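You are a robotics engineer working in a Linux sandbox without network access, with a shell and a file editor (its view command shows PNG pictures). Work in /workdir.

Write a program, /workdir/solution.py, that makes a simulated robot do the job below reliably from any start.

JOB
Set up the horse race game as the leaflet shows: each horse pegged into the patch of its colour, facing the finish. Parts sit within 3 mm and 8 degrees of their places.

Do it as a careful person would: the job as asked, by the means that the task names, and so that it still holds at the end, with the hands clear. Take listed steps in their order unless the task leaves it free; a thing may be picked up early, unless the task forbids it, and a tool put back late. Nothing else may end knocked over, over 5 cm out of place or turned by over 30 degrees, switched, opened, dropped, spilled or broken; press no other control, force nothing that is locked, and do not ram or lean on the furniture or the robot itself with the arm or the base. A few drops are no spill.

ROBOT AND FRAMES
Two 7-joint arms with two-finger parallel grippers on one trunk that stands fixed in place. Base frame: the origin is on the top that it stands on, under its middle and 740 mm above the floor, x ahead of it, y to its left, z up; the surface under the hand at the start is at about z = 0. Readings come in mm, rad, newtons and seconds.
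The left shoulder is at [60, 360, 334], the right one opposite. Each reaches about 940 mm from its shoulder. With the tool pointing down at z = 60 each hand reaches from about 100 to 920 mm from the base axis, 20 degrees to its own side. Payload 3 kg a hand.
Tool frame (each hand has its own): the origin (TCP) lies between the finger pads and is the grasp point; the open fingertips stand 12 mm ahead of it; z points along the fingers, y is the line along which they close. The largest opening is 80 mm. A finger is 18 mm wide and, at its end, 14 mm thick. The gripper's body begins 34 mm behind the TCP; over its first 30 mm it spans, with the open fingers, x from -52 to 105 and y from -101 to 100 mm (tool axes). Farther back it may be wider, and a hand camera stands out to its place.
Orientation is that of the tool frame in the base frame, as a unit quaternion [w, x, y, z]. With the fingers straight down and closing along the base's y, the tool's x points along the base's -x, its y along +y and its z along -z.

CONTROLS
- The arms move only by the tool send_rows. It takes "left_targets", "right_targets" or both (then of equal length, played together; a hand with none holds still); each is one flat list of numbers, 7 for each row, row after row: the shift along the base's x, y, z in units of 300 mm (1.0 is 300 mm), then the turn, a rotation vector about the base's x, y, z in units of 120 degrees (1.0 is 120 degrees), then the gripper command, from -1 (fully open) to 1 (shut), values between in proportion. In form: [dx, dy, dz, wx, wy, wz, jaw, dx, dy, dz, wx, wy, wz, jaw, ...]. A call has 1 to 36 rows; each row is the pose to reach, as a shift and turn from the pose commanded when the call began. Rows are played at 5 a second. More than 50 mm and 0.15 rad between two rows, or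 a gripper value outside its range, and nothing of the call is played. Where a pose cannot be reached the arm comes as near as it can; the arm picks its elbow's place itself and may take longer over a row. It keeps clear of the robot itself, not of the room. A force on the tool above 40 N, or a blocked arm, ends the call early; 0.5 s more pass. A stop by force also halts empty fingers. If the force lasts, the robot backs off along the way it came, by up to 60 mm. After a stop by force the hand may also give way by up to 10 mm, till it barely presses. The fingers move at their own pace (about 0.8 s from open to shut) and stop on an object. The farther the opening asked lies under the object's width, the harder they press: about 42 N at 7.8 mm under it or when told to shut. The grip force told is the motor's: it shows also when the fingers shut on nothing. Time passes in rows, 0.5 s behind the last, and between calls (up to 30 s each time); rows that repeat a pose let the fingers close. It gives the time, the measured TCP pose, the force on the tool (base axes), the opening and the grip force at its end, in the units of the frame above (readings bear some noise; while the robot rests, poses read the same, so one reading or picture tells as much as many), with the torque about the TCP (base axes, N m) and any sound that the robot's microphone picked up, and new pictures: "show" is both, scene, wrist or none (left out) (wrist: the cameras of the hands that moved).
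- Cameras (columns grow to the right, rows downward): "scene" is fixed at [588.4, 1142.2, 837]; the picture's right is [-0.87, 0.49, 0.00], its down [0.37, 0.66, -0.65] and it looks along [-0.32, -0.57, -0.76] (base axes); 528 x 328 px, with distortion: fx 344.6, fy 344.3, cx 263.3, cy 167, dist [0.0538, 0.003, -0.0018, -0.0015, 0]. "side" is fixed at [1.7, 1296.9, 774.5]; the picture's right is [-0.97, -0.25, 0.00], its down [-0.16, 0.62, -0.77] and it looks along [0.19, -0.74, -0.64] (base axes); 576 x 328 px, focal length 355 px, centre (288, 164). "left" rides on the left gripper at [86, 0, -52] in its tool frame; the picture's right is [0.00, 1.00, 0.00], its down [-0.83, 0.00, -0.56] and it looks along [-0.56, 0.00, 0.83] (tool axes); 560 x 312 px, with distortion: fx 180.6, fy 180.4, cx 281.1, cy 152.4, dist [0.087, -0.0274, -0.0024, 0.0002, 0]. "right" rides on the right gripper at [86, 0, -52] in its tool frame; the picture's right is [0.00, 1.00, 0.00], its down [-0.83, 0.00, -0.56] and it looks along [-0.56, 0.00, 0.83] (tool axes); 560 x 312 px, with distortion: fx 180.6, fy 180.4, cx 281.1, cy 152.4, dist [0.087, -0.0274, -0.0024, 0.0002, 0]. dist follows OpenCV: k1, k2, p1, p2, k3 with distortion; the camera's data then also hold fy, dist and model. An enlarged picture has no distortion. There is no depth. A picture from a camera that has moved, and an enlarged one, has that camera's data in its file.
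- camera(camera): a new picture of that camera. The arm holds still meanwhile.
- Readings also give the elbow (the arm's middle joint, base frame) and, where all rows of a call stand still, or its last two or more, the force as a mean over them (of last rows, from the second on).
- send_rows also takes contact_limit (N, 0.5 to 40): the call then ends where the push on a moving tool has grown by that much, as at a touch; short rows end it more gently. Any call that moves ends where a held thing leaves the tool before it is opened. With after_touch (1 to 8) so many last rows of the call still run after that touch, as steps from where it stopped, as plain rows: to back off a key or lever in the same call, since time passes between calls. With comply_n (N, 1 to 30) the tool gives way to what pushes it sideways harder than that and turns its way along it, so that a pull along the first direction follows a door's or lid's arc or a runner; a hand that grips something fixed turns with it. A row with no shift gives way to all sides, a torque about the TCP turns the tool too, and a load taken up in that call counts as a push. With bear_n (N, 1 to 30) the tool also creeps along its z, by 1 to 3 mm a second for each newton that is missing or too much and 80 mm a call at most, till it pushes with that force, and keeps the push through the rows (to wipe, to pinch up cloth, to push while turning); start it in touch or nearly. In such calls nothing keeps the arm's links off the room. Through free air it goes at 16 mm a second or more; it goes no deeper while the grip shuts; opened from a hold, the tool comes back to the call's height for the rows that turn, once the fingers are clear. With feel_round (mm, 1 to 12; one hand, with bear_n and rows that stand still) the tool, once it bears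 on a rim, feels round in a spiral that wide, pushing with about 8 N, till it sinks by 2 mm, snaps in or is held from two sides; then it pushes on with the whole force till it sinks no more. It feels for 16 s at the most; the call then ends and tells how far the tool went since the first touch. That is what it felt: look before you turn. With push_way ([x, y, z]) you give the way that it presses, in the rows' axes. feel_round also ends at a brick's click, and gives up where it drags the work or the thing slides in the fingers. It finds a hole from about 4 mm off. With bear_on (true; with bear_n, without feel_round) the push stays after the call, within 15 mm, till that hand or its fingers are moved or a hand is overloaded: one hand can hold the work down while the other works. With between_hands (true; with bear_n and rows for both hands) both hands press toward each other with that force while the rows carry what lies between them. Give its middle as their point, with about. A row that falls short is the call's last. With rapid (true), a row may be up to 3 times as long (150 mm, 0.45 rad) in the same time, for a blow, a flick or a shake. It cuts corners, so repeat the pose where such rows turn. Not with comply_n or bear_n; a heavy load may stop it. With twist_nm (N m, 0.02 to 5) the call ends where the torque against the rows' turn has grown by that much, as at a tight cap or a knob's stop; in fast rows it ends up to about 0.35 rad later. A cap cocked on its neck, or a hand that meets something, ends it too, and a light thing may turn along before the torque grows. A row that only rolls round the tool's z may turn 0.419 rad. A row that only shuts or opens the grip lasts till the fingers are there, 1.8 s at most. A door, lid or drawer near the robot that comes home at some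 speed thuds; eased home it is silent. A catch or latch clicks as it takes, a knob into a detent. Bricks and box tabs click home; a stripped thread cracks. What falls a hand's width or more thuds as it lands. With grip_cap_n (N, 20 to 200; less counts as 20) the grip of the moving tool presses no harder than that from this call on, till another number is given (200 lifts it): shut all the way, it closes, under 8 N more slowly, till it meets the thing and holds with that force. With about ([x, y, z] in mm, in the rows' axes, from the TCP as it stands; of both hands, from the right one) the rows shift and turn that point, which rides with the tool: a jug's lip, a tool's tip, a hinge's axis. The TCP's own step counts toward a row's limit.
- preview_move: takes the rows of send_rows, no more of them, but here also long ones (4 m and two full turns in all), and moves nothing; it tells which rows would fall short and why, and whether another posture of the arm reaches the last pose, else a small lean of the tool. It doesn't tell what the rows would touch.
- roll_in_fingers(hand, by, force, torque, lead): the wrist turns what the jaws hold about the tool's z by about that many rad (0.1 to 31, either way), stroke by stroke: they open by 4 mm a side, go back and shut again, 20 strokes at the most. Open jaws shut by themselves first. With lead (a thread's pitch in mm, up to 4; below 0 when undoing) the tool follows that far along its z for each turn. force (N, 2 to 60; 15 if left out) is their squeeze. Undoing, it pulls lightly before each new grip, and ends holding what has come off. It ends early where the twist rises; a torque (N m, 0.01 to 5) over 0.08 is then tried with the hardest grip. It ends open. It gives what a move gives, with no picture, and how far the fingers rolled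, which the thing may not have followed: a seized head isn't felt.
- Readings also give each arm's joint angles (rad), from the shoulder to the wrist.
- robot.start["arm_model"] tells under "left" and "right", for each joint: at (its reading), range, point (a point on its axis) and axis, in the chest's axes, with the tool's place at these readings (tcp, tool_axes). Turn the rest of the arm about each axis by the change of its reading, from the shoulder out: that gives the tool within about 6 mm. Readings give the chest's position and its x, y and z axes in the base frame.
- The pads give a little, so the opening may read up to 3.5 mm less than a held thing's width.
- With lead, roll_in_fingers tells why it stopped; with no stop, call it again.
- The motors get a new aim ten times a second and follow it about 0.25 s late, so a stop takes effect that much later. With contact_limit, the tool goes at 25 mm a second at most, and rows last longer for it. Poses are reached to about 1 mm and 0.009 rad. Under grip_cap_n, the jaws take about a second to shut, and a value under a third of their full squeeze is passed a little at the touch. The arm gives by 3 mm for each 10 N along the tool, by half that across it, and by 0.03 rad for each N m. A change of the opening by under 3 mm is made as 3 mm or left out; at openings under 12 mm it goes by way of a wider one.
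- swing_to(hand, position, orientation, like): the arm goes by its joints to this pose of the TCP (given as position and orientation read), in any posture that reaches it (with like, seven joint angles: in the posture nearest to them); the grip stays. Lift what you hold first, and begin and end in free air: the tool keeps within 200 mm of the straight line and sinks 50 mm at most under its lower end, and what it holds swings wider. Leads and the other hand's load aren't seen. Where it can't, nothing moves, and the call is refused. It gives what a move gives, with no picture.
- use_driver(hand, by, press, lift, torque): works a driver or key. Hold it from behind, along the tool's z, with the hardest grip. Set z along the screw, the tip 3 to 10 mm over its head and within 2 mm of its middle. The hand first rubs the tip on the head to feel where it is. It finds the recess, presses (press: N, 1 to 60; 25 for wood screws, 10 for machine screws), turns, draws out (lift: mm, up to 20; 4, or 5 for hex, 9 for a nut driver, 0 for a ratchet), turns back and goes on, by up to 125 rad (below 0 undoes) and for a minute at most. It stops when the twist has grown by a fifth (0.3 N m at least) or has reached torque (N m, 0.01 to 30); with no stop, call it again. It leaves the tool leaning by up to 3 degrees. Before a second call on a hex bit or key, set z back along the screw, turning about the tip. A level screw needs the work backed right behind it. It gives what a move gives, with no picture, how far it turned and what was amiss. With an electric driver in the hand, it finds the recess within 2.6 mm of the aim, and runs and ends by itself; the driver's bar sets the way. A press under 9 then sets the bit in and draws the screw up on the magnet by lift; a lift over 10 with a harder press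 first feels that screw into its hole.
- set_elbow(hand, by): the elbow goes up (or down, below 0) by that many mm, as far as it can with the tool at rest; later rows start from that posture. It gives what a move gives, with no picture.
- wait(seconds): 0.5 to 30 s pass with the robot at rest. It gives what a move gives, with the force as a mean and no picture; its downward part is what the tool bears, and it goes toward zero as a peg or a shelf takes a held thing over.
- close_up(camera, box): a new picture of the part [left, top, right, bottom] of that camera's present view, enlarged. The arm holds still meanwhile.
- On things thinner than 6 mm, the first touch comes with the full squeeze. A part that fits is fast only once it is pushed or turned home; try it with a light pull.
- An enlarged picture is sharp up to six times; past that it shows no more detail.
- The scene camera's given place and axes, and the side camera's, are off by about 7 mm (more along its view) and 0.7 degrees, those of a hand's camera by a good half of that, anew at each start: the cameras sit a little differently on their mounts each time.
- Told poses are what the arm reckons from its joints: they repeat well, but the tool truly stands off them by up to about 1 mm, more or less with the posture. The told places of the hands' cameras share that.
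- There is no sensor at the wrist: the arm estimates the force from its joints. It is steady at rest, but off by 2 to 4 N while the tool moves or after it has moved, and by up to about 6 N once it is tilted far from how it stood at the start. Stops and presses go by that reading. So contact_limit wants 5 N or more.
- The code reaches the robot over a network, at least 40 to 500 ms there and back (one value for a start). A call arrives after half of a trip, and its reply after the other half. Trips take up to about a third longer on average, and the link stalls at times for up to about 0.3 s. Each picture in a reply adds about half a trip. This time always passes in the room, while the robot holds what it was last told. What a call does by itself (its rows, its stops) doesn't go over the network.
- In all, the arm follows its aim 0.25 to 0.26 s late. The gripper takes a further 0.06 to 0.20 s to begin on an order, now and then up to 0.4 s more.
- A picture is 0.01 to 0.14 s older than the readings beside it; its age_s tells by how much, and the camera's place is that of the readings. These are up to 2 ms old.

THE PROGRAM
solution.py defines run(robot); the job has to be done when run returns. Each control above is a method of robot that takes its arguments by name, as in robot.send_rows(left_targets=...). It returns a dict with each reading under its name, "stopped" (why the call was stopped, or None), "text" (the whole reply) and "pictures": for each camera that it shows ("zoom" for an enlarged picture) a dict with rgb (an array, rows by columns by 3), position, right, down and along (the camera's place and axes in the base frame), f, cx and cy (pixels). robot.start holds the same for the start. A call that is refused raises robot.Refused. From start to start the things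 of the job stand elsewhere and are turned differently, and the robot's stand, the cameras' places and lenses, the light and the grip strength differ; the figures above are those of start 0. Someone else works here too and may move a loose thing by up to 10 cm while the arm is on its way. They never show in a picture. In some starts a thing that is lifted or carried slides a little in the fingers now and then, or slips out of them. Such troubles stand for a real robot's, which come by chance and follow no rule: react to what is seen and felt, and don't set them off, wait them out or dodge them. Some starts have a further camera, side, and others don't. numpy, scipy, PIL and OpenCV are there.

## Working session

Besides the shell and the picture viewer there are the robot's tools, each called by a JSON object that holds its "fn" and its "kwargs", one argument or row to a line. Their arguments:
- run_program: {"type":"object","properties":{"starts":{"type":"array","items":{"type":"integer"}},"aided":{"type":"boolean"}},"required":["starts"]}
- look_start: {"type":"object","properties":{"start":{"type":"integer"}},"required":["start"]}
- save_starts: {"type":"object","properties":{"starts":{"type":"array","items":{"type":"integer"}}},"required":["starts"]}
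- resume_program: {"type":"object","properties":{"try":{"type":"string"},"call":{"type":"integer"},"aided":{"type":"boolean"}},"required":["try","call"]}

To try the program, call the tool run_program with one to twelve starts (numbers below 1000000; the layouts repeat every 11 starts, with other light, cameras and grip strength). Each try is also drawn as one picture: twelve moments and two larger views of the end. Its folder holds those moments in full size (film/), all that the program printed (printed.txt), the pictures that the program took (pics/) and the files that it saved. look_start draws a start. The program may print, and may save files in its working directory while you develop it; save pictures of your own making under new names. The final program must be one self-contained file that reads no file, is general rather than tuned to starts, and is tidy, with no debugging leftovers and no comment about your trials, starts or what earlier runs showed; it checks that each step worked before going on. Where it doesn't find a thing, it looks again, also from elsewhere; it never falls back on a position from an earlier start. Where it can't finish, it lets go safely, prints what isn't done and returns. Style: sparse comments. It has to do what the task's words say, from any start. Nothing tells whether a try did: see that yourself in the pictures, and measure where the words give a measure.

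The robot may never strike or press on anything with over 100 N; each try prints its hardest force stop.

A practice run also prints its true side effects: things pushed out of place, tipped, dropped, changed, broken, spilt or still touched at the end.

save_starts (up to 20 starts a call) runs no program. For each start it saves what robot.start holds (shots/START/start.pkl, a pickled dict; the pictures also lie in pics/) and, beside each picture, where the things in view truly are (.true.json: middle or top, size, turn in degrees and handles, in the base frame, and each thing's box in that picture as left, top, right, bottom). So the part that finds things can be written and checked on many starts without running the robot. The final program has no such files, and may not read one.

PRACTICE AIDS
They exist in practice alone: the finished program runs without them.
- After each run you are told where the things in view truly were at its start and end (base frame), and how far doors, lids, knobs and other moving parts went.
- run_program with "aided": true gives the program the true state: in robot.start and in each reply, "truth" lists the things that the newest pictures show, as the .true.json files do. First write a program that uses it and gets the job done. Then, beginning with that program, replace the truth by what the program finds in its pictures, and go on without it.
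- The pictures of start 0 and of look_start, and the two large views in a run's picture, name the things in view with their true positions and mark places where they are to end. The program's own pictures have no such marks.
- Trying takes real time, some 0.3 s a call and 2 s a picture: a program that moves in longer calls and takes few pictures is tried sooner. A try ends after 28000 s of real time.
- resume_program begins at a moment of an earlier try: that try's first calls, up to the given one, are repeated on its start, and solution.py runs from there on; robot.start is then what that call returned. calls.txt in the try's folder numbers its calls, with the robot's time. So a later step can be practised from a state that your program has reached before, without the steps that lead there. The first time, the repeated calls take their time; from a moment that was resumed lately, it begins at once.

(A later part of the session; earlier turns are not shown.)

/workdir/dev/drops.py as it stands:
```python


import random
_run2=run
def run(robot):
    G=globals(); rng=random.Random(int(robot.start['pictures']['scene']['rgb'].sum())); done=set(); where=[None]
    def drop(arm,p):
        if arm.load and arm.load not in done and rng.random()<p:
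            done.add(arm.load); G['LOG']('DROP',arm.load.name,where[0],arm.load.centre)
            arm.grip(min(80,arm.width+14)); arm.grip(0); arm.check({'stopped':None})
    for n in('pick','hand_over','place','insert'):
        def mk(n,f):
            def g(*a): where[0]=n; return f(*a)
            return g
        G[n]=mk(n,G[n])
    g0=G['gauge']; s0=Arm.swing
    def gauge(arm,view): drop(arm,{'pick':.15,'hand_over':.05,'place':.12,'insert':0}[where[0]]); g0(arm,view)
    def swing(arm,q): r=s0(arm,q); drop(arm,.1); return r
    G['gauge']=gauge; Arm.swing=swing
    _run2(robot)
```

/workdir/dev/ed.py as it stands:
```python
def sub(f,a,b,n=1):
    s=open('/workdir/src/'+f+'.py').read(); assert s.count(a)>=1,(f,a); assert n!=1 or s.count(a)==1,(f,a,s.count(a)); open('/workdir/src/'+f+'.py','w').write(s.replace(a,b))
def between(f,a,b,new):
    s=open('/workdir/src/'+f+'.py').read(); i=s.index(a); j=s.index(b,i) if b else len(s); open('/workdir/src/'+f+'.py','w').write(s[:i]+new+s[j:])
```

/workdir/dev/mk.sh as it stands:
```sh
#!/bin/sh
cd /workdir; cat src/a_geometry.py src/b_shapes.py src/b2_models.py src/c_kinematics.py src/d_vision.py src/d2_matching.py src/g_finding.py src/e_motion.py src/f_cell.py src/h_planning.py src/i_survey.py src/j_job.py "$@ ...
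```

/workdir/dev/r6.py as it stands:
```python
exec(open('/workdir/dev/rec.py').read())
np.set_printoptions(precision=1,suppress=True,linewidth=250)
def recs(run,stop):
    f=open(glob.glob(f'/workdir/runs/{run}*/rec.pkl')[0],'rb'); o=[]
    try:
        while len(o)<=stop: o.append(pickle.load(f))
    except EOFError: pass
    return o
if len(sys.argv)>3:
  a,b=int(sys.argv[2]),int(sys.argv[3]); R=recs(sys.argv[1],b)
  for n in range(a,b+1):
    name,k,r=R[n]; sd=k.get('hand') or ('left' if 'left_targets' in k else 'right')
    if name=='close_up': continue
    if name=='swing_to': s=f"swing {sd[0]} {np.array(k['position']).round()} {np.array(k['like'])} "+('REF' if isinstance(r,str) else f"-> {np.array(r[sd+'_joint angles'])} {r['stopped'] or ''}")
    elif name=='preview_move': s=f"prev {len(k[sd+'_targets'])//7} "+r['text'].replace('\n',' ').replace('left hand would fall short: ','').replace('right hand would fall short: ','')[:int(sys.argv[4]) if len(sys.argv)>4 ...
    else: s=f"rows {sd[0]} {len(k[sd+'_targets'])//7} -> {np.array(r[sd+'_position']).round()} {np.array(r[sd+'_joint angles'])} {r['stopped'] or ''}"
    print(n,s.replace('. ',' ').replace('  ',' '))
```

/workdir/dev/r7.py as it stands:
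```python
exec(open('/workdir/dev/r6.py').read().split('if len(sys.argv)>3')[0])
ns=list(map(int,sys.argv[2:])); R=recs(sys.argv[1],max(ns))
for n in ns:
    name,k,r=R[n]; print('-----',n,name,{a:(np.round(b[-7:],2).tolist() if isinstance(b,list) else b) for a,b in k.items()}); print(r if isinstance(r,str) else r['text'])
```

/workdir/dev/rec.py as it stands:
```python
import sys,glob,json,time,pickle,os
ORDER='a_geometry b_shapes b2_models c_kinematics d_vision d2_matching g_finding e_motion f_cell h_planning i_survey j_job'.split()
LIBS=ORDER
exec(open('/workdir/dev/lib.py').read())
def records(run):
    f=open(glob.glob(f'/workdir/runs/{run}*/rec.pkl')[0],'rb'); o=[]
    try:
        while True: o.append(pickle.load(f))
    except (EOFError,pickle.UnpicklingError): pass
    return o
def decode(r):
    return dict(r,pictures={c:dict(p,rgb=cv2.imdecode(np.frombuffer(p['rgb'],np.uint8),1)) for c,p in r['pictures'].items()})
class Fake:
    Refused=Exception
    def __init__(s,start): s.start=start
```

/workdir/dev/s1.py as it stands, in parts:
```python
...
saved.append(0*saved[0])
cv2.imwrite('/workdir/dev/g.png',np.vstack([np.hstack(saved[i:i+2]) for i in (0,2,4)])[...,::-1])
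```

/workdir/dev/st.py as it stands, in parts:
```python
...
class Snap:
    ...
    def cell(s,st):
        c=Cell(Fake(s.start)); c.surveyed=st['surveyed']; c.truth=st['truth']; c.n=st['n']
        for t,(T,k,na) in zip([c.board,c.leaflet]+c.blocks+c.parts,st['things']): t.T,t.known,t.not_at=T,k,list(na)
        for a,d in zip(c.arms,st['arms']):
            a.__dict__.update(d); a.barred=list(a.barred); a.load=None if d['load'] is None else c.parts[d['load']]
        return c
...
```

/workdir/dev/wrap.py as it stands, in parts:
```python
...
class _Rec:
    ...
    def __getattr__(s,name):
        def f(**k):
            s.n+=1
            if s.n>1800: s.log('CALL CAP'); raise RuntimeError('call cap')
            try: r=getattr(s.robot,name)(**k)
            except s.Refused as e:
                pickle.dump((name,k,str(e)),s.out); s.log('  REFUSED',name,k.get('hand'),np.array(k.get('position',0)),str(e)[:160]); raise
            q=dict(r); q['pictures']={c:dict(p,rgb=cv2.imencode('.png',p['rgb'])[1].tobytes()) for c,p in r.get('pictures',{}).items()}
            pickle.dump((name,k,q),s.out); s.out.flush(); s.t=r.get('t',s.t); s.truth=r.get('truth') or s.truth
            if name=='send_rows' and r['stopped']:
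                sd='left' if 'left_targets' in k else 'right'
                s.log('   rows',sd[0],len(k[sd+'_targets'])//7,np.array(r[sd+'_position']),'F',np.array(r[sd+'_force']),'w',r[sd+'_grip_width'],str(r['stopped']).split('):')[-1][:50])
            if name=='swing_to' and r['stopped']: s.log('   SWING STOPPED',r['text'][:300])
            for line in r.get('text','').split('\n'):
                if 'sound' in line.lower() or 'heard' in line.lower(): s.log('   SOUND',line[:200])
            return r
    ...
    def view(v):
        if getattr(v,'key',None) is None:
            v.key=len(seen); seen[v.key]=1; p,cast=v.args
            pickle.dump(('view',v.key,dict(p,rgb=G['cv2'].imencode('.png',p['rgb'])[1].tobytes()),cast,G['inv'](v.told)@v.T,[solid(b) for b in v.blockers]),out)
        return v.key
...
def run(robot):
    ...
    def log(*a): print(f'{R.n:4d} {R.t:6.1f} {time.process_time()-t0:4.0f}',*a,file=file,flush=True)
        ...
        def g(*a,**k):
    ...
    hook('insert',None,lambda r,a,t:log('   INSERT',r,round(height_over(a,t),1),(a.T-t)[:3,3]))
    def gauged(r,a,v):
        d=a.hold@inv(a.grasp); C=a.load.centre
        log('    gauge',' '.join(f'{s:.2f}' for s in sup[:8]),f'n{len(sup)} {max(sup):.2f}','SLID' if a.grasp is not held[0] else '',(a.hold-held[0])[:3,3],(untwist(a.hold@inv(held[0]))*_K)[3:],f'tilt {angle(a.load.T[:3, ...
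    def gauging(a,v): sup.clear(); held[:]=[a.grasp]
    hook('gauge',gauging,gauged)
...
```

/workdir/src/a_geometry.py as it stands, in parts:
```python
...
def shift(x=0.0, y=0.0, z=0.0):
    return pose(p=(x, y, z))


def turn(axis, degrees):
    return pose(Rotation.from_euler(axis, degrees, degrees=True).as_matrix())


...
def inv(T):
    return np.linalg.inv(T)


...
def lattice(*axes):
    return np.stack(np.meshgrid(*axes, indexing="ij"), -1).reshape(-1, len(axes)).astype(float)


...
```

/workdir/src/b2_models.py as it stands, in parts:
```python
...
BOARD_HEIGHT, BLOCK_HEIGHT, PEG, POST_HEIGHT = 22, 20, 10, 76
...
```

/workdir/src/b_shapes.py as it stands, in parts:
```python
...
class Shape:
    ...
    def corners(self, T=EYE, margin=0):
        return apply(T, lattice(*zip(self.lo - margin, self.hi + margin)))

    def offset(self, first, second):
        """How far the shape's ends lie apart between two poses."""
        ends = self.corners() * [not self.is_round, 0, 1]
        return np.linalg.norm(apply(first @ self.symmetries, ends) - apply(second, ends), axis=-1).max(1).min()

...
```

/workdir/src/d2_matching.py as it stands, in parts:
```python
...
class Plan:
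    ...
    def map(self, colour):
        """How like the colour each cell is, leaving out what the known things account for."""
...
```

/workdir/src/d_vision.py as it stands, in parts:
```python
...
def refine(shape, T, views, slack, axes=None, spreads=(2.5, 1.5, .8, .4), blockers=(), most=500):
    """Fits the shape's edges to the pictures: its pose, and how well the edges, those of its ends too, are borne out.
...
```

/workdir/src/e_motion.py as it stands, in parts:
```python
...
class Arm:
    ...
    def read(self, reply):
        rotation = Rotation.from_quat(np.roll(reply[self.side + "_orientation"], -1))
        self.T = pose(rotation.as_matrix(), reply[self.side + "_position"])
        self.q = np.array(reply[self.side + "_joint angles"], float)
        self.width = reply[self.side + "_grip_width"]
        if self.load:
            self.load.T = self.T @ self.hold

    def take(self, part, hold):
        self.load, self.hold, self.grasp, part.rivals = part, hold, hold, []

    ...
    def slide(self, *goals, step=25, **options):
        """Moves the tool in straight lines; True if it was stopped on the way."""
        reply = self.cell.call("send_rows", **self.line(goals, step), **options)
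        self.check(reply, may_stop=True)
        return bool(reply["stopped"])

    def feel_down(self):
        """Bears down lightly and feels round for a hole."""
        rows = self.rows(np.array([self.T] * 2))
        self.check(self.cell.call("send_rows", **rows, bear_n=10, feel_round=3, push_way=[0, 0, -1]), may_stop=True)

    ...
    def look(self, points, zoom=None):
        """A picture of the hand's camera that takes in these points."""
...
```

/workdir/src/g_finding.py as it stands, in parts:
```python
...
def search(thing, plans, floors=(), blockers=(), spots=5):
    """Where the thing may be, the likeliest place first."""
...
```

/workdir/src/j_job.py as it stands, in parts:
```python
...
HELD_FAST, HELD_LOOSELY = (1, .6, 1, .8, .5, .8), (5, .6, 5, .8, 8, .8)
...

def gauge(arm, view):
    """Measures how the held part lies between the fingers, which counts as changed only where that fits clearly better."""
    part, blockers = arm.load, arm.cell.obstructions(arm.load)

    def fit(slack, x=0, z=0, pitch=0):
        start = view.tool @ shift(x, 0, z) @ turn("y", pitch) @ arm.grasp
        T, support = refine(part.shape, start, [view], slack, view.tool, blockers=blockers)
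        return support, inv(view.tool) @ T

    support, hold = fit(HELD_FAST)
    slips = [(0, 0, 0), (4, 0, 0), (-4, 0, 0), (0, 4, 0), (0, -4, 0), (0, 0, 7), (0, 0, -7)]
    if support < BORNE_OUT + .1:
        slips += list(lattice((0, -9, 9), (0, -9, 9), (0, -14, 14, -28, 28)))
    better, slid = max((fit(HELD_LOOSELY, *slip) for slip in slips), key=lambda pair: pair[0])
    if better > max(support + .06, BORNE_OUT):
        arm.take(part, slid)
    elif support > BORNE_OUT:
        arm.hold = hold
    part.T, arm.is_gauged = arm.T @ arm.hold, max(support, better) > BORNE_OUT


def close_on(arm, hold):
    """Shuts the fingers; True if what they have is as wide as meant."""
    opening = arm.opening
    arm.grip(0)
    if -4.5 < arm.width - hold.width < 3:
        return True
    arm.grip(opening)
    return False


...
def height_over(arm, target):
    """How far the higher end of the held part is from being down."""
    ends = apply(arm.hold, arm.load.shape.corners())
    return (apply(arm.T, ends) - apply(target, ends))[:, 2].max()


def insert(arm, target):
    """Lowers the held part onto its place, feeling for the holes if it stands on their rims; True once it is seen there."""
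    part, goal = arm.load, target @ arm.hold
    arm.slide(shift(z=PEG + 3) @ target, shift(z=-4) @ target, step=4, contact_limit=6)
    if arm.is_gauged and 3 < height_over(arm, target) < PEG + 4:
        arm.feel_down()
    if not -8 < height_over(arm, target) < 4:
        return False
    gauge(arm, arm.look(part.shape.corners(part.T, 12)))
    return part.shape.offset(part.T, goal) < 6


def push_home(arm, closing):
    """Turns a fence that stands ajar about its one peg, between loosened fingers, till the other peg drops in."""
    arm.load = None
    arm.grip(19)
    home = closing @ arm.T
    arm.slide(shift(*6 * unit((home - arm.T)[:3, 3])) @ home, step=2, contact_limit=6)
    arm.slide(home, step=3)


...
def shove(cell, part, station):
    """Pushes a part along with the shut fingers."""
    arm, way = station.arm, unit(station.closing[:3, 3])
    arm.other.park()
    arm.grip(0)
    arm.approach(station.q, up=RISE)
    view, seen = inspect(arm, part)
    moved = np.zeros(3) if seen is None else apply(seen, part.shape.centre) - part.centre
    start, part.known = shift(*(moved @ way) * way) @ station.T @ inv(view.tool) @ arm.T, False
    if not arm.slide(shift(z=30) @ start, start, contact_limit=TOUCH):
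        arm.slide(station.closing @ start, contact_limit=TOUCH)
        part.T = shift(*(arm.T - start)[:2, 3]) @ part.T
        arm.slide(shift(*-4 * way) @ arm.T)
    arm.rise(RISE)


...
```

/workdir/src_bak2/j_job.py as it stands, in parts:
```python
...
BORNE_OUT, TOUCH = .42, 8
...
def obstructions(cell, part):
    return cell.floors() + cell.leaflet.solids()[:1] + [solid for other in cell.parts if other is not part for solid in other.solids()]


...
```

```bash
cd /workdir && python dev/r7.py 026_start228 321 323 324 325 326 327 | grep -E "^-----|^t:|^left_(pos|force|grip|finger)|topped|ound" ; ls runs/026_start228/pics | head -5; ls runs/026_start228/pics | wc -l; sed -n 318,330p runs/026_start228/calls.txt | cut -c1-150
```

```text
----- 321 send_rows {'left_targets': [0.0, -0.0, -0.08, -0.0, 0.0, 0.0, 1.0], 'contact_limit': 6}
t: 581.1
left_position: [248.1, -355.3, 62.4]
left_force: [1.6, -1.9, 0.1]
left_grip_width: 9.2
left_finger_force: 21.1
stopped in row 7 (left hand): the force on the tool changed by as much as was asked; the commanded pose now lies on the row's line, as far along as the tool got
----- 323 send_rows {'left_targets': [0.0, 0.0, 0.0, 0.0, 0.0, 0.0, 0.52]}
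t: 582.9
left_position: [247.2, -355.6, 62.5]
left_force: [1.0, -1.4, 0.0]
left_grip_width: 19.2
left_finger_force: 0.1
----- 324 send_rows {'left_targets': [-0.1, 0.02, -0.0, -0.0, -0.0, -0.06, 0.52], 'contact_limit': 6}
t: 587.8
left_position: [216.5, -348.2, 61.9]
left_force: [2.2, -1.7, 0.9]
left_grip_width: 19.2
left_finger_force: 0.1
----- 325 send_rows {'left_targets': [0.02, -0.0, 0.0, 0.0, 0.0, 0.0, 0.52]}
t: 588.8
left_position: [222.2, -349.8, 62.9]
left_force: [1.0, -0.7, 0.6]
left_grip_width: 19.2
left_finger_force: 0.0
----- 326 send_rows {'left_targets': [0.0, 0.0, 0.0, 0.0, 0.0, 0.0, 0.42]}
t: 590.1
left_position: [222.2, -349.8, 62.9]
left_force: [0.9, -0.9, 0.7]
left_grip_width: 23.2
left_finger_force: 0.0
----- 327 send_rows {'left_targets': [0.0, 0.0, 0.2, 0.0, -0.0, 0.0, 0.42]}
t: 591.3
left_position: [221.9, -350.0, 122.8]
left_force: [2.7, -1.5, -0.2]
left_grip_width: 23.2
left_finger_force: 0.1
000_left.json
000_left.png
000_right.json
000_right.png
000_scene.json
346
318 581.1 s send_rows
319 581.2 s close_up
320 582.9 s send_rows
321 587.8 s send_rows
322 588.8 s send_rows
323 590.1 s send_rows
324 591.3 s send_rows
325 591.5 s close_up
326 594.2 s swing_to
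327 596.4 s swing_to
328 598.3 s swing_to
329 600.2 s swing_to
330 600.3 s close_up
```

```bash
cd /workdir && ls runs/026_start228/pics | sed -n '1,400p' | grep png | tr '\n' ' ' | cut -c1-2500
```

```text
000_left.png 000_right.png 000_scene.png 000_side.png 001_zoom.png 002_zoom.png 010_zoom.png 011_zoom.png 012_zoom.png 013_zoom.png 017_zoom.png 019_zoom.png 023_zoom.png 026_zoom.png 033_zoom.png 037_zoom.png 040_zoom.png 044_zoom.png 045_zoom.png 046_zoom.png 047_zoom.png 048_zoom.png 049_zoom.png 053_zoom.png 054_zoom.png 055_zoom.png 056_zoom.png 057_zoom.png 058_zoom.png 062_zoom.png 063_zoom.png 064_zoom.png 065_zoom.png 066_zoom.png 067_zoom.png 070_zoom.png 071_zoom.png 072_zoom.png 073_zoom.png 074_zoom.png 075_zoom.png 076_zoom.png 077_zoom.png 078_zoom.png 081_zoom.png 082_zoom.png 083_zoom.png 091_zoom.png 096_zoom.png 100_zoom.png 103_zoom.png 107_zoom.png 110_zoom.png 116_zoom.png 120_zoom.png 125_zoom.png 127_zoom.png 137_zoom.png 140_zoom.png 143_zoom.png 148_zoom.png 152_zoom.png 154_zoom.png 158_zoom.png 161_zoom.png 169_zoom.png 173_zoom.png 176_zoom.png 179_zoom.png 181_zoom.png 184_zoom.png 193_zoom.png 197_zoom.png 204_zoom.png 206_zoom.png 210_zoom.png 213_zoom.png 220_zoom.png 224_zoom.png 229_zoom.png 232_zoom.png 235_zoom.png 238_zoom.png 246_zoom.png 250_zoom.png 262_zoom.png 264_zoom.png 266_zoom.png 269_zoom.png 279_zoom.png 284_zoom.png 290_zoom.png 292_zoom.png 296_zoom.png 300_zoom.png 303_zoom.png 305_zoom.png 308_zoom.png 312_zoom.png 316_zoom.png 321_zoom.png 323_zoom.png 326_zoom.png 329_zoom.png 335_zoom.png 339_zoom.png 345_zoom.png 346_zoom.png 353_zoom.png 357_zoom.png 359_zoom.png 361_zoom.png 368_zoom.png 373_zoom.png 374_zoom.png 375_zoom.png 376_zoom.png 380_zoom.png 381_zoom.png 382_zoom.png 383_zoom.png 389_zoom.png 393_zoom.png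 403_zoom.png 404_zoom.png 410_zoom.png 416_zoom.png 417_zoom.png 425_zoom.png 429_zoom.png 431_zoom.png 433_zoom.png 435_zoom.png 438_zoom.png 450_zoom.png 496_zoom.png 498_zoom.png 500_zoom.png 503_zoom.png 508_zoom.png 512_zoom.png 515_zoom.png 517_zoom.png 521_zoom.png 524_zoom.png 529_zoom.png 533_zoom.png 537_zoom.png 539_zoom.png 541_zoom.png 544_zoom.png 548_zoom.png 552_zoom.png 555_zoom.png 558_zoom.png 560_zoom.png 563_zoom.png 567_zoom.png 571_zoom.png 574_zoom.png 576_zoom.png 578_zoom.png 581_zoom.png 585_zoom.png 590_zoom.png 593_zoom.png 595_zoom.png 597_zoom.png 600_zoom.png 602_zoom.png 603_zoom.png 604_zoom.png 605_zoom.png 
```

```bash
cd /workdir && cat > dev/r8.py <<'E'
exec(open('/workdir/dev/r6.py').read().split('if len(sys.argv)>3')[0])
import cv2
ns=list(map(int,sys.argv[2:])); R=recs(sys.argv[1],max(ns)); ims=[]
for n in ns:
    im=cv2.imdecode(np.frombuffer(R[n][2]['pictures']['zoom']['rgb'],np.uint8),1)[...,::-1].copy()
    cv2.putText(im,str(n),(5,20),0,.7,(0,255,255),2); ims.append(cv2.resize(im,(640,357)))
while len(ims)%2: ims.append(ims[0]*0)
cv2.imwrite('/workdir/dev/g.png',np.vstack([np.hstack(ims[i:i+2]) for i in range(0,len(ims),2)]))
E
python dev/r8.py 026_start228 318 320 322 328
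```

```text
(no output)
```

View /workdir/dev/g.png

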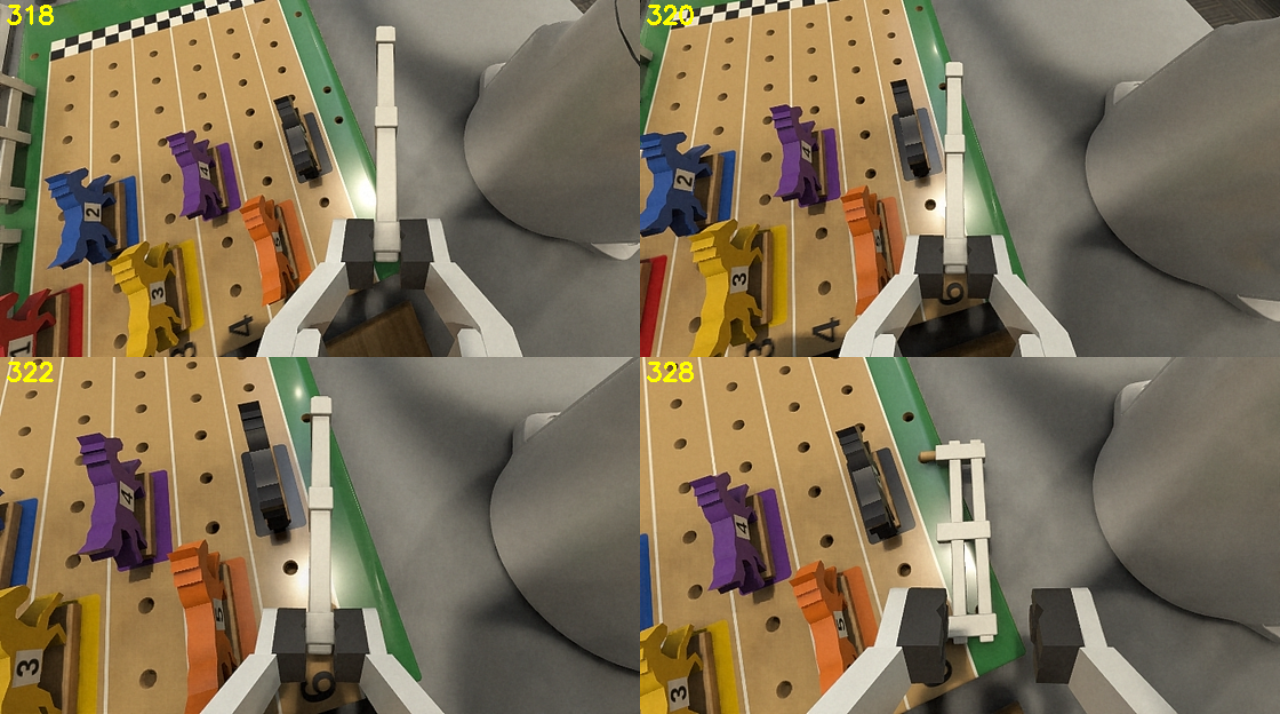

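```bash
cd /workdir && cat > dev/s1.py <<'E'
import glob,re,sys,collections
S=collections.defaultdict(lambda:[0,0,0,0])
for f in sorted(sum([glob.glob(f'/workdir/runs/{r}_*/log.txt') for r in sys.argv[1:]],[])):
    key=None
    for l in open(f):
        m=re.search(r' plan (.*?) \[',l)
        if m:
            st=re.findall(r'\[[lr] c[\d.]+ tilt(\d+) roll(-?\d+) at\[(.*?)\] w\d+\+\d+( HINGE)?',l)
            if st:
                t,r,at,h=st[-1]; x=abs(float(at.split()[0])); n=m.group(1).split()[-1]
                key=(n,'end' if n=='fence' and x>40 else 'mid',h,'roll' if abs(int(r))>2 else '')
        if 'INSERT' in l and key: S[key][0 if 'True' in l else 1]+=1; last=key
        if ' seat ' in l and key and 'last' in dir() and last: S[last][2 if 'True True' in l else 3]+=1; last=None
for k in sorted(S): print(k,S[k])
E
python dev/s1.py 026; ls runs | sed 's/_.*//' | uniq -c | tail -8; python dev/s1.py 021 022 023 024
```

```text
('beam', 'mid', '', '') [11, 1, 11, 0]
('cup', 'mid', '', '') [11, 1, 11, 0]
('fence', 'end', '', '') [11, 2, 11, 0]
('fence', 'end', '', 'roll') [4, 14, 4, 0]
('fence', 'end', ' HINGE', '') [4, 1, 3, 1]
('fence', 'mid', '', '') [18, 2, 15, 3]
('fence', 'mid', '', 'roll') [9, 4, 9, 0]
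('horse', 'mid', '', '') [66, 3, 66, 0]
('post', 'mid', '', '') [21, 1, 22, 0]
      1 019
      1 020
      1 021
      1 022
     11 023
     11 024
      6 025
     11 026
('beam', 'mid', '', '') [19, 12, 17, 4]
('cup', 'mid', '', '') [17, 0, 17, 0]
('fence', 'end', '', '') [17, 3, 15, 2]
('fence', 'end', '', 'roll') [3, 7, 3, 1]
('fence', 'end', ' HINGE', '') [4, 0, 4, 0]
('fence', 'mid', '', '') [28, 5, 28, 0]
('fence', 'mid', '', 'roll') [23, 1, 23, 0]
('horse', 'mid', '', '') [121, 13, 121, 0]
('horse', 'mid', '', 'roll') [1, 0, 1, 0]
('post', 'mid', '', '') [39, 4, 39, 1]
```

```bash
cd /workdir && cat > dev/s2.py <<'E'
import glob,re,sys,collections
for f in sorted(sum([glob.glob(f'/workdir/runs/{r}_*/log.txt') for r in sys.argv[1:]],[])):
    L=open(f).read().split('\n'); key=None; hold=None; prev=''
    for i,l in enumerate(L):
        m=re.search(r' plan (.*?) \[',l)
        if m: key=m.group(1).split()[-1]; hold=re.findall(r'at\[(.*?)\]',l)[-1:] 
        if ' gauge ' in l:
            if 'SLID' in l and key=='fence':
                s=l.split('gauge ')[1]; sup=s.split()[0]; rest=s.split(' n',1)[1]
                print(f[14:26],l.split()[0],'INS' if 'INSERT' in L[i+1] else '   ',hold,sup,re.sub(r'\s+',' ',rest)[:120],'| before',re.sub(r'\s+',' ',prev.split('true')[-1])[:20])
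            prev=l
E
python dev/s2.py 021 022 023 024 | cut -c1-200
```

```text
023_start3/l 581     ['48.  0. 25.'] 0.59 8 0.81 SLID [2.3 0.1 0.3] [-0.2 0.5 0. ] tilt 0.6 | true [ 0.2 -1.1 0.7] yaw -90.0 tilt 0 | before  [-0.2 1.1 1.6] yaw 
023_start4/l 310     ['55.  0. 29.'] 0.64 8 0.78 SLID [-8.7 0.1 4.6] [0.1 0.2 0.2] tilt 0.6 | true [ 0.6 -0.6 1.1] yaw -90.0 tilt 0 | before  [ 1. -0.4 0.9] yaw 
023_start5/l 308     ['-50.   0.  23.'] 0.67 8 0.77 SLID [-2. -0. -2.2] [-0.1 -3.8 -0.1] tilt 0.4 | true [ 0.5 -0.2 -2.6] yaw -66.0 tilt 4 | before  [-0.4 0.7 0.9] yaw 
023_start6/l 296     ['52.  1. 23.'] 0.34 53 0.73 SLID [-27. -1.6 5.5] [ 1.5 -30.7 -1.2] tilt 30.5 | true [-0.3 -1.1 0.2] yaw 92.0 tilt 31 | before  [0.2 0.6 0.1] yaw -
023_start7/l 284     ['27.  0. 34.'] 0.65 8 0.71 SLID [ 1.1 -0.1 0.2] [-0.2 0.6 -0. ] tilt 0.7 | true [-0.2 1. 0.5] yaw 90.0 tilt 1 | before  [ 1.1 -0.3 1.5] yaw
023_start7/l 355     ['-51.   0.  24.'] 0.47 53 0.75 SLID [-3.8 -0.2 0.4] [-0. -3.2 -0.3] tilt 1.1 | true [ 0.2 -1.9 -2.1] yaw 112.0 tilt 4 | before  [-0.2 -0.7 0.5] yaw
023_start7/l 363     ['-52.   0.  24.'] 0.60 8 0.69 SLID [-1.4 0. 0.5] [-0.2 -0. 0.2] tilt 3.8 | true [-0.2 -1.7 -1. ] yaw 105.0 tilt 6 | before  [ 0.3 -1. -2.7] yaw
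024_start101 420 INS ['49. -0. 33.'] 0.71 8 0.80 SLID [ 3.6 0. -2.9] [ 0. 1.9 -0.1] tilt 1.7 | true [-0.2 -1.8 -2.7] yaw -91.0 tilt 0 | before  [-0.6 1. -0.6] yaw 
024_start102 321 INS ['50.  0. 23.'] 0.68 8 0.76 SLID [ 2.8 0.2 -3. ] [-0.7 3.9 -0.4] tilt 3.7 | true [ 0.4 -0.1 -3.6] yaw -86.0 tilt 1 | before  [0.2 0.2 0.5] yaw -
024_start103 294     ['25. -0. 24.'] 0.64 8 0.70 SLID [ 0.6 0.3 -0.1] [ 0. 1.2 -0.1] tilt 1.0 | true [-0. 0.8 -0.4] yaw -91.0 tilt 1 | before  [-0.5 0.4 -0. ] yaw
024_start103 357     ['55.  0. 29.'] 0.61 8 0.74 SLID [-8.8 0.4 4.6] [-0.2 -0.2 0.2] tilt 0.1 | true [-0.2 -0.4 0.2] yaw -90.0 tilt 0 | before  [0.1 0.8 0.3] yaw -
024_start104 786     ['-24.   0.  30.'] 0.54 8 0.62 SLID [-0.4 -0.2 2.6] [-0. -4.6 -0.1] tilt 90.0 | true [ 0.4 -0. 0.9] yaw -158.0 tilt 90 | before  [-0.3 -0.2 7.6] yaw
024_start104 845     ['-24.   0.  30.'] 0.49 53 0.66 SLID [-0.6 0.1 1.5] [0.1 2.3 0.1] tilt 44.5 | true [-1.5 -1.2 0.2] yaw 47.0 tilt 44 | before  [1.2 0.9 0.5] yaw -
024_start104 899     ['24.  0. 19.'] 0.52 8 0.65 SLID [-0.1 -0. 1.3] [0.1 2.2 0. ] tilt 61.4 | true [-2.5 -0.7 -0.4] yaw 10.0 tilt 61 | before  [-0.7 1.5 0.7] yaw 
024_start104 945     ['54.  1. 25.'] 0.62 8 0.69 SLID [ 3.5 -0.2 -4.7] [-0.2 1.2 0.2] tilt 7.9 | true [-0.3 1.5 -2.1] yaw 91.0 tilt 8 | before  [-0.3 0.2 0. ] yaw 
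024_start104 955     ['53.  0. 20.'] 0.51 53 0.61 SLID [-2.9 -0.1 5. ] [ 0.2 -0.4 0.2] tilt 4.3 | true [-0.7 0.2 1.3] yaw 114.0 tilt 4 | before  [-0.3 1.5 -2.1] yaw
024_start105 296 INS ['48.  0. 30.'] 0.55 8 0.82 SLID [ 2.2 -0.1 -5.6] [0.3 5.2 0.1] tilt 8.7 | true [-0.4 -0.1 0.4] yaw -90.0 tilt 8 | before  [ 0.3 -0.8 -1.1] ya
024_start105 570     ['24.  0. 19.'] 0.28 53 0.64 SLID [13. -0.8 11.1] [ 1.4 24.2 1. ] tilt 91.2 | true [-1.2 -0.3 -0.2] yaw 83.0 tilt 92 | before  [-0.7 -0.3 0.6] yaw
024_start106 697     ['-50.   0.  23.'] 0.56 8 0.65 SLID [-1.2 -0.1 1.7] [-0.1 -0.9 -0.2] tilt 1.1 | true [ 0.6 0.2 -0.3] yaw -95.0 tilt 0 | before  [0.4 0.8 1.1] yaw -
024_start106 701     ['-52.   0.  25.'] 0.63 8 0.74 SLID [-2.4 -0. -1.4] [-0.1 -2.8 -0. ] tilt 1.4 | true [ 0.9 -1.5 -2.4] yaw 113.0 tilt 5 | before  [ 0.6 0.2 -0.3] yaw
024_start106 709 INS ['-52.   0.  25.'] 0.64 8 0.70 SLID [-1.1 0. 0.1] [ 0.1 -0.2 0. ] tilt 3.8 | true [ 0.5 -1.5 -1.3] yaw 105.0 tilt 6 | before  [ 0.7 -1.2 -2. ] ya
024_start107 401     ['54. -0. 32.'] 0.64 8 0.75 SLID [ 2.7 0.2 -0.8] [-0.2 3.2 0.6] tilt 8.9 | true [-0.2 1.1 0.8] yaw -91.0 tilt 9 | before  [ 0.3 1.1 -0. ] yaw
024_start107 413     ['54.  0. 32.'] 0.63 8 0.72 SLID [ 3.5 -0.1 -1.9] [ 0. 3.3 -0.1] tilt 8.5 | true [-0.1 1.1 0.9] yaw -91.0 tilt 9 | before  [-0. 1.3 0.3] yaw -
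024_start107 454     ['54.  0. 31.'] 0.52 8 0.73 SLID [-1.2 -0.1 2.5] [-0.2 0.9 -0.1] tilt 3.0 | true [0.2 0.9 2.3] yaw -55.0 tilt 3 | before  [-1.5 1.2 -0.5] yaw
024_start107 495     ['24.  0. 19.'] 0.61 8 0.69 SLID [-1.5 -0.2 0.8] [ 0.3 -1. 0.5] tilt 1.0 | true [ 0.1 -1. 2.7] yaw 31.0 tilt 0 | before  [-0.6 1.6 0.7] yaw 
024_start107 498     ['24.  0. 20.'] 0.71 8 0.80 SLID [ 0.4 0.3 -0.6] [-0.2 -0.2 -0.3] tilt 0.2 | true [-1.1 0.6 1.2] yaw 88.0 tilt 1 | before  [ 0.1 -1. 2.7] yaw 
024_start107 505     ['24.  0. 20.'] 0.54 8 0.69 SLID [-9.4 -0.1 8.5] [ 0.6 -0.8 -0. ] tilt 1.0 | true [-0.5 -0.2 -4.8] yaw 88.0 tilt 1 | before  [ -0.4 -0. -17.7] y
024_start108 488     ['25.  0. 29.'] 0.62 8 0.70 SLID [ 0.6 -0.3 -0.1] [ 0.2 -0.1 0.5] tilt 0.1 | true [ 0.6 -0. -0.9] yaw -90.0 tilt 0 | before  [ 0.3 -0.2 -1.1] ya
024_start108 597     ['28.  0. 32.'] 0.67 8 0.75 SLID [ 0.1 0. -1. ] [-0.1 -0.4 0.4] tilt 51.5 | true [ 0.1 -1.4 -0.4] yaw -127.0 tilt 52 | before  [-0.2 1.2 -1.2] yaw
024_start109 496     ['24.  0. 19.'] 0.51 53 0.70 SLID [-4. -0.2 5.3] [ 0.1 -5.4 -0. ] tilt 0.2 | true [ 1.5 -0.5 0.7] yaw -90.0 tilt 0 | before  [1.3 1. 0.2] yaw -9
024_start109 615     ['27. -0. 24.'] 0.39 53 0.67 SLID [-8.8 -0.3 7.9] [ 0. -9.4 0.2] tilt 9.0 | true [-0.3 -2.1 -7. ] yaw 90.0 tilt 0 | before  [ -0.1 0.5 -18.8] y
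024_start109 621     ['28.  0. 30.'] 0.57 8 0.74 SLID [-4.1 0.4 7.4] [-0.2 1.1 0.1] tilt 4.4 | true [-0.4 0.1 1. ] yaw 90.0 tilt 6 | before  [-0.3 -2.1 -7. ] ya
024_start110 535     ['-48.   0.  25.'] 0.66 8 0.75 SLID [-2.6 0.1 -4.8] [ 0.1 -7. 0. ] tilt 7.0 | true [-1.5 4.1 -2.9] yaw 110.0 tilt 0 | before  [-0.3 -1.2 1.5] yaw
024_start110 607     ['27.  0. 28.'] 0.51 53 0.64 SLID [-2. 0.5 1.9] [-0.4 4. -0.8] tilt 90.9 | true [-0.4 -0.5 -1. ] yaw 89.0 tilt 92 | before  [-0.2 0.2 1.7] yaw 
```

```bash
cd /workdir && cat src/d_vision.py; sed -n 1,119p src/b2_models.py | grep -n -i -A8 "^FENCE\|def fence"
```

```text
# ---------------------------------------------------------------- seeing

def colour_cast(rgb):
    """The camera's gain for each colour, from the grey things that fill most of a picture."""
    tone = np.log(rgb.reshape(-1, 3)[::7] + 1.0)
    tone = tone[(tone.min(1) > 3.7) & (tone.max(1) < 5.45)]
    tone, cast = tone - tone.mean(1, keepdims=True), np.zeros(3)
    for radius in (.25, .12, .06):
        cast = np.median(np.vstack([tone[np.linalg.norm(tone - cast, axis=1) < radius], cast]), 0)
    return np.exp(cast).astype(np.float32)


class View:
    def __init__(self, picture, cast=1, mount=EYE, blockers=()):
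        axes = np.column_stack([picture[k] for k in ("right", "down", "along")])
        self.told = pose(Rotation.from_matrix(axes).as_matrix(), picture["position"])
        self.tool, self.blockers = self.told @ inv(CAMERA), list(blockers)
        self.f, self.principal = picture["f"], np.array([picture["cx"], picture["cy"]])
        self.size = np.array(picture["rgb"].shape[1::-1])
        self.rgb = cv2.GaussianBlur(picture["rgb"].astype(np.float32) / cast, (0, 0), .7)
        tone = np.log(self.rgb + 14)
        grey = tone.mean(2, keepdims=True)
        self.tone = grey + 2 * (tone - grey)
        self.remount(mount)

    def remount(self, mount):
        self.T = self.told @ mount
        self.eye = self.T[:3, 3]

    def project(self, X):
        d = (X - self.eye) @ self.T[:3, :3]
        return d[..., :2] / np.maximum(d[..., 2:], 1e-3) * self.f + self.principal

    def shows(self, X, blockers=()):
        uv = self.project(X)
        inside = ((uv > 2) & (uv < self.size - 3)).all(-1)
        inside[inside] = ~hidden(self.blockers + list(blockers), X[inside], self.eye)
        return inside

    def sample(self, image, uv):
        uv = np.clip(uv, -1, 2000).astype(np.float32)
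        return cv2.remap(image, uv[..., 0], uv[..., 1], cv2.INTER_LINEAR, borderMode=cv2.BORDER_REPLICATE)


def visible_lines(shape, T, view, blockers, most):
    eye = apply(inv(T), view.eye)
    lines = shape.lines(eye)
    keep = np.flatnonzero(view.shows(apply(T, lines[0] + .5 * lines[2]), blockers))
    keep = keep[np.linspace(0, len(keep) - 1, min(len(keep), most)).astype(int)]
    keep = keep[~shape.shades(lines[0][keep] + .55 * lines[2][keep], eye)]
    return [column[keep] for column in lines]


def probe_lines(lines, T, view, spread):
    """Searches across each edge: its direction, its offset in mm, its weight and how well it is borne out."""
    X, tangent, _, _, polarity = lines
    across = unit(np.cross(tangent, X - apply(inv(T), view.eye)))
    uv = view.project(apply(T, X))
    normal = unit(view.project(apply(T, X + .1 * tangent)) - uv)[:, ::-1] * [1, -1]
    scale = dot(view.project(apply(T, X + .1 * across)) - uv, normal) * 10
    normal, scale = normal * np.sign(scale)[:, None], np.abs(scale) + 1e-6
    sigma = np.maximum(spread * scale, .8)
    pitch = np.maximum(.8, sigma / 3.2)[:, None]
    steps = np.arange(-10, 11) * pitch
    profile = view.sample(view.tone, uv[:, None] + steps[..., None] * normal[:, None])
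    change = profile[:, 2:] - profile[:, :-2]
    strength = np.where(polarity[:, None] != 0, (-polarity[:, None] * change.mean(2)).clip(0), np.sqrt((change ** 2).mean(2)))
    before, peak, after = strength[:, :-2], strength[:, 1:-1], strength[:, 2:]
    is_peak = (peak > before) & (peak >= after)
    offset = is_peak * (steps[:, 2:-2] + pitch * .5 * (before - after) / np.minimum(before - 2 * peak + after, -1e-6))
    weight = is_peak * peak ** 2 / (peak ** 2 + .01) * np.exp(-.5 * (offset / sigma[:, None]) ** 2)
    support = weight.max(1)
    weight = weight ** 2 * np.sqrt(peak)
    return across, dot(weight, offset) / (weight.sum(1) + 1e-9) / scale, support * (spread * scale / sigma) ** 2, support


def on_level(shape, T, give=.02):
    """The slack of a thing that rests on a level top."""
    return 30, 30, give, give / 3, give / 3, .02 if shape.is_round and abs(T[2, 2]) > .9 else 30


def refine(shape, T, views, slack, axes=None, spreads=(2.5, 1.5, .8, .4), blockers=(), most=500):
    """Fits the shape's edges to the pictures: its pose, and how well the edges, those of its ends too, are borne out.

    Slack is how far (mm, degrees) it may leave T along the axes.
    """
    base = pose(np.eye(3) if axes is None else axes[:3, :3], apply(T, shape.centre))
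    stiffness = np.diag(1 / (np.array(slack) * np.repeat([1, np.pi / 180], 3)) ** 2)
    change, start = np.zeros(6), inv(base) @ T
    for spread in spreads:
        lines = [visible_lines(shape, T, view, blockers, most) for view in views]
        seen = [(found, view) for found, view in zip(lines, views) if len(found[0]) > 5]
        for _ in range(3):
            normal, pull, local = stiffness.copy(), -stiffness @ change, inv(base) @ T
            for found, view in seen:
                across, offset, weight, _ = probe_lines(found, T, view, spread)
                across = across @ local[:3, :3].T
                slope = np.hstack([across, np.cross(apply(local, found[0]) - change[:3], across)])
                weight = weight * np.where(found[3], 1, .5) / (2 * spread) ** 2
                normal += slope.T * weight @ slope
                pull += slope.T * weight @ offset
            change += 1.3 * np.linalg.solve(normal, pull)
            T = base @ twist(change) @ start
    probes = [np.column_stack(probe_lines(found, T, view, .4))[found[3]] for found, view in seen]
    lengthwise, support = np.vstack(probes + [np.zeros((8, 6))])[:, [0, 5]].T
    return T, min(support.mean(), .22 + (support @ lengthwise ** 2 + .05) / (lengthwise @ lengthwise + .5))


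def lock_on_board(view, board):
    """The board's pose as the picture has it, tried from ever farther round the given one, and its support."""
    fits = []
    for reach in (13, 26):
        if not fits or fits[0][1] < .6:
            fits += [refine(BOARD, board @ shift(*offset), [view], [30] * 6, spreads=(6, 4, 2.5, 1.5, .8, .4, .4), most=900)
                     for offset in lattice(*[span(-reach, reach, 13)] * 2)]
            fits.sort(key=lambda fit: -fit[1])
    return fits[0]


def calibrate(views, board, give):
    """The camera's true place on its hand and the board's pose, which may shift by give; None if the pictures don't tell."""
    fits = [(view, *lock_on_board(view, board)) for view in views]
    pairs = [(view, T) for view, T, support in fits if support > .5]
    corners = lattice((-70, 70), (-60, 60), (0,))
    leeway = np.array([4, 4, 4, .008, .008, .008, give, give, .5, .001, .001, give / 300])

    def gaps(v):
        true = apply(board @ twist(v[6:]), corners)
        return np.array([apply(view.told @ twist(v[:6]) @ inv(view.told) @ T, corners) - true for view, T in pairs])

    while len(pairs) >= (2 if give > 1 else 1):
        v = least_squares(lambda v: np.append(gaps(v), v / leeway), np.zeros(12), loss="soft_l1").x
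        errors = np.linalg.norm(gaps(v), axis=-1).mean(1)
        if errors.max() < 4:
            return twist(v[:6]), board @ twist(v[6:])
        del pairs[errors.argmax()]
    return None
34:def fence_shape():
35-    posts = [slab(x - 5, x + 5, 0, 30, 5, "own", .8, 2) for x in (-48, 0, 48)]
36-    rails = [slab(-56, 56, z, z + 7, 4, "own", .8, 2) for z in (8.5, 21.5)]
37-    boxes = [Box((-56, -5, 8), (56, 5, 30))] + [Box((x - 5, -5, z), (x + 5, 5, 8)) for x, z in ((-48, -PEG), (0, 0), (48, -PEG))]
38-    return Shape(posts + rails + [peg(-48), peg(48)], {0: 180, 90: 360, 180: 180}, boxes=boxes, turns=2)
39-
40-
41-def cup_shape():
42-    profile = [(0, 0), (11, 0), (11, 4.5), (4, 7), (4, 15), (11, 22), (13, 40), (11.5, 40), (9.7, 23), (0, 19)]
```

```bash
cd /workdir && cat > /tmp/e1.py <<'E'
exec(open('/workdir/dev/ed.py').read())
f='j_job.py'
between(f,'def gauge(arm, view):','def close_on(','''def gauge(arm, view, pressed=False):
    """Measures how the held part lies between the fingers, which counts as changed only where that fits clearly better.

    A part that was just pressed down may have turned about the pads, but hardly slid along them.
    """
    part, blockers = arm.load, arm.cell.obstructions(arm.load)

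    def fit(slack, x=0, z=0, pitch=0):
        start = view.tool @ shift(x, 0, z) @ turn("y", pitch) @ arm.grasp
        T, support = refine(part.shape, start, [view], slack, view.tool, blockers=blockers)
        return support, inv(view.tool) @ T

    support, hold = fit(HELD_FAST)
    if pressed:
        fits = [fit(HELD_FAST, pitch=pitch) for pitch in (-9, -6, -3, 3, 6, 9)]
    else:
        fits = [fit(HELD_LOOSELY, *slip) for slip in [np.zeros(3), *np.diag([4, 4, 7]), *-np.diag([4, 4, 7])]]
    if support < BORNE_OUT + .1 * (not pressed):
        fits += [fit(HELD_LOOSELY, *slip) for slip in lattice((0, -9, 9), (0, -9, 9), (0, -14, 14, -28, 28))]
    better, slid = max(fits, key=lambda pair: pair[0])
    if better > max(support + .06, BORNE_OUT):
        arm.take(part, slid)
    elif support > BORNE_OUT:
        arm.hold = hold
    part.T, arm.is_gauged = arm.T @ arm.hold, max(support, better) > BORNE_OUT


''')
sub(f,'if -4.5 < arm.width - hold.width < 3:','if abs(arm.width - hold.width) < 4.5:')
between(f,'def insert(arm, target):','def push_home(','''def insert(arm, target):
    """Lowers the held part onto its place, feeling for the holes if it stands on their rims; True once it is down."""
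    part, hold = arm.load, arm.hold
    arm.slide(shift(z=PEG + 3) @ target, shift(z=-4) @ target, step=4, contact_limit=6)
    landed = height_over(arm, target)
    if arm.is_gauged and 3 < landed < PEG + 8:
        arm.feel_down()
    if not -8 < height_over(arm, target) < max(4, landed - PEG + 2):
        return False
    gauge(arm, arm.look(part.shape.corners(part.T, 12)), pressed=True)
    return part.shape.offset(hold, arm.hold) < 5


''')
sub(f,'''    moved = np.zeros(3) if seen''','''    if seen is not None and part.shape.offset(seen, part.T) > 8:
        part.T = seen
        return
    moved = np.zeros(3) if seen''')
E
cat dev/ed.py; python /tmp/e1.py; grep -n "def offset" -A8 src/b_shapes.py; sed -i 's/def gauged(r,a,v):/def gauged(r,a,v,**k):/; s/def gauging(a,v):/def gauging(a,v,**k):/' dev/wrap.py; sed -i "s/def gauge(arm,view): drop(arm,\(.*\)); g0(arm,view)/def gauge(arm,view,**k): drop(arm,\1); g0(arm,view,**k)/" dev/drops.py; grep -n "def gauge" dev/drops.py
```

```text
def sub(f,a,b,n=1):
    s=open('/workdir/src/'+f+'.py').read(); assert s.count(a)>=1,(f,a); assert n!=1 or s.count(a)==1,(f,a,s.count(a)); open('/workdir/src/'+f+'.py','w').write(s.replace(a,b))
def between(f,a,b,new):
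    s=open('/workdir/src/'+f+'.py').read(); i=s.index(a); j=s.index(b,i) if b else len(s); open('/workdir/src/'+f+'.py','w').write(s[:i]+new+s[j:])
132:    def offset(self, first, second):
133-        """How far the shape's ends lie apart between two poses."""
134-        ends = self.corners() * [not self.is_round, 0, 1]
135-        return np.linalg.norm(apply(first @ self.symmetries, ends) - apply(second, ends), axis=-1).max(1).min()
136-
137-    def shades(self, X, eye):
138-        """Which points the shape itself hides from the eye."""
139-        if self.filled is None:
140-            return np.zeros(len(X), bool)
17:    def gauge(arm,view,**k): drop(arm,{'pick':.15,'hand_over':.05,'place':.12,'insert':0}[where[0]]); g0(arm,view,**k)Traceback (most recent call last):
  File "/tmp/e1.py", line 3, in <module>
    between(f,'def gauge(arm, view):','def close_on(','''def gauge(arm, view, pressed=False):
    ~~~~~~~^^^^^^^^^^^^^^^^^^^^^^^^^^^^^^^^^^^^^^^^^^^^^^^^^^^^^^^^^^^^^^^^^^^^^^^^^^^^^^^^^^
        """Measures how the held part lies between the fingers, which counts as changed only where that fits clearly better.
        ^^^^^^^^^^^^^^^^^^^^^^^^^^^^^^^^^^^^^^^^^^^^^^^^^^^^^^^^^^^^^^^^^^^^^^^^^^^^^^^^^^^^^^^^^^^^^^^^^^^^^^^^^^^^^^^^^^^^
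    ...<24 lines>...
    
    
    ''')
    ^^^^
  File "<string>", line 4, in between
FileNotFoundError: [Errno 2] No such file or directory: '/workdir/src/j_job.py.py'
```

```bash
cd /workdir && sed -i "s/f='j_job.py'/f='j_job'/" /tmp/e1.py && python /tmp/e1.py && sh dev/mk.sh dev/wrap.py && python -c "import solution" && cat dev/n2.py && cat dev/st.py
```

```text
exec(open('/workdir/dev/st.py').read())
cases=pickle.load(open('dev/cache/noway.pkl','rb'))
for k,(st,n,e,i) in enumerate(cases):
    if len(sys.argv)>1 and k%2!=int(sys.argv[1]): continue
    S=Snap(f'024_start{st}'); c=S.cell(e[1]); p=c.parts[i]
    if c.holder(p) or (st,n) in((110,450),(110,943)) or p.T[2,2]>.999 and p.shape is FENCE: continue
    t3=time.time(); d=shoving(c,p)
    print(st,n,p.name,p.centre,d and (d.arm.side,round(d.cost,1),round(angle(d.T[:3,2],-Z_AXIS)),d.T[:3,3]-p.centre,d.closing[:3,3]),round(time.time()-t3),flush=True)
exec(open('/workdir/dev/rec.py').read())
np.set_printoptions(precision=1,suppress=True,linewidth=220)
exec(open('/workdir/dev/wrap.py').read().split('_K=')[0].replace('# DEV',''))
class Snap:
    def __init__(s,run):
        s.dir=glob.glob(f'/workdir/runs/{run}')[0]; s.start=pickle.load(open(s.dir+'/rec.pkl','rb')); f=open(s.dir+'/snap.pkl','rb'); s.pics={}; s.steps=[]
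        try:
            while True:
                e=pickle.load(f)
                if e[0]=='view': s.pics[e[1]]=e[2:]
                else: s.steps.append(e)
        except (EOFError,pickle.UnpicklingError): pass
    def cell(s,st):
        c=Cell(Fake(s.start)); c.surveyed=st['surveyed']; c.truth=st['truth']; c.n=st['n']
        for t,(T,k,na) in zip([c.board,c.leaflet]+c.blocks+c.parts,st['things']): t.T,t.known,t.not_at=T,k,list(na)
        for a,d in zip(c.arms,st['arms']):
            a.__dict__.update(d); a.barred=list(a.barred); a.load=None if d['load'] is None else c.parts[d['load']]
        return c
    def view(s,key):
        p,cast,mount,bl=s.pics[key]; p=dict(p,rgb=cv2.imdecode(np.frombuffer(p['rgb'],np.uint8),1))
        v=View(p,cast,mount,[Box(-b[2],b[2],b[1]) if b[0]=='box' else Ball(b[1],b[2]) for b in bl]); v.raw=p['rgb']; return v
    def at(s,kind,n,i=0):
        e=[e for e in s.steps if e[0]==kind and e[1]['n']>=n][i]; c=s.cell(e[1])
        return (c,e[2],e[3]) if kind=='advance' else (c,[s.view(k) for k in e[2]])
```

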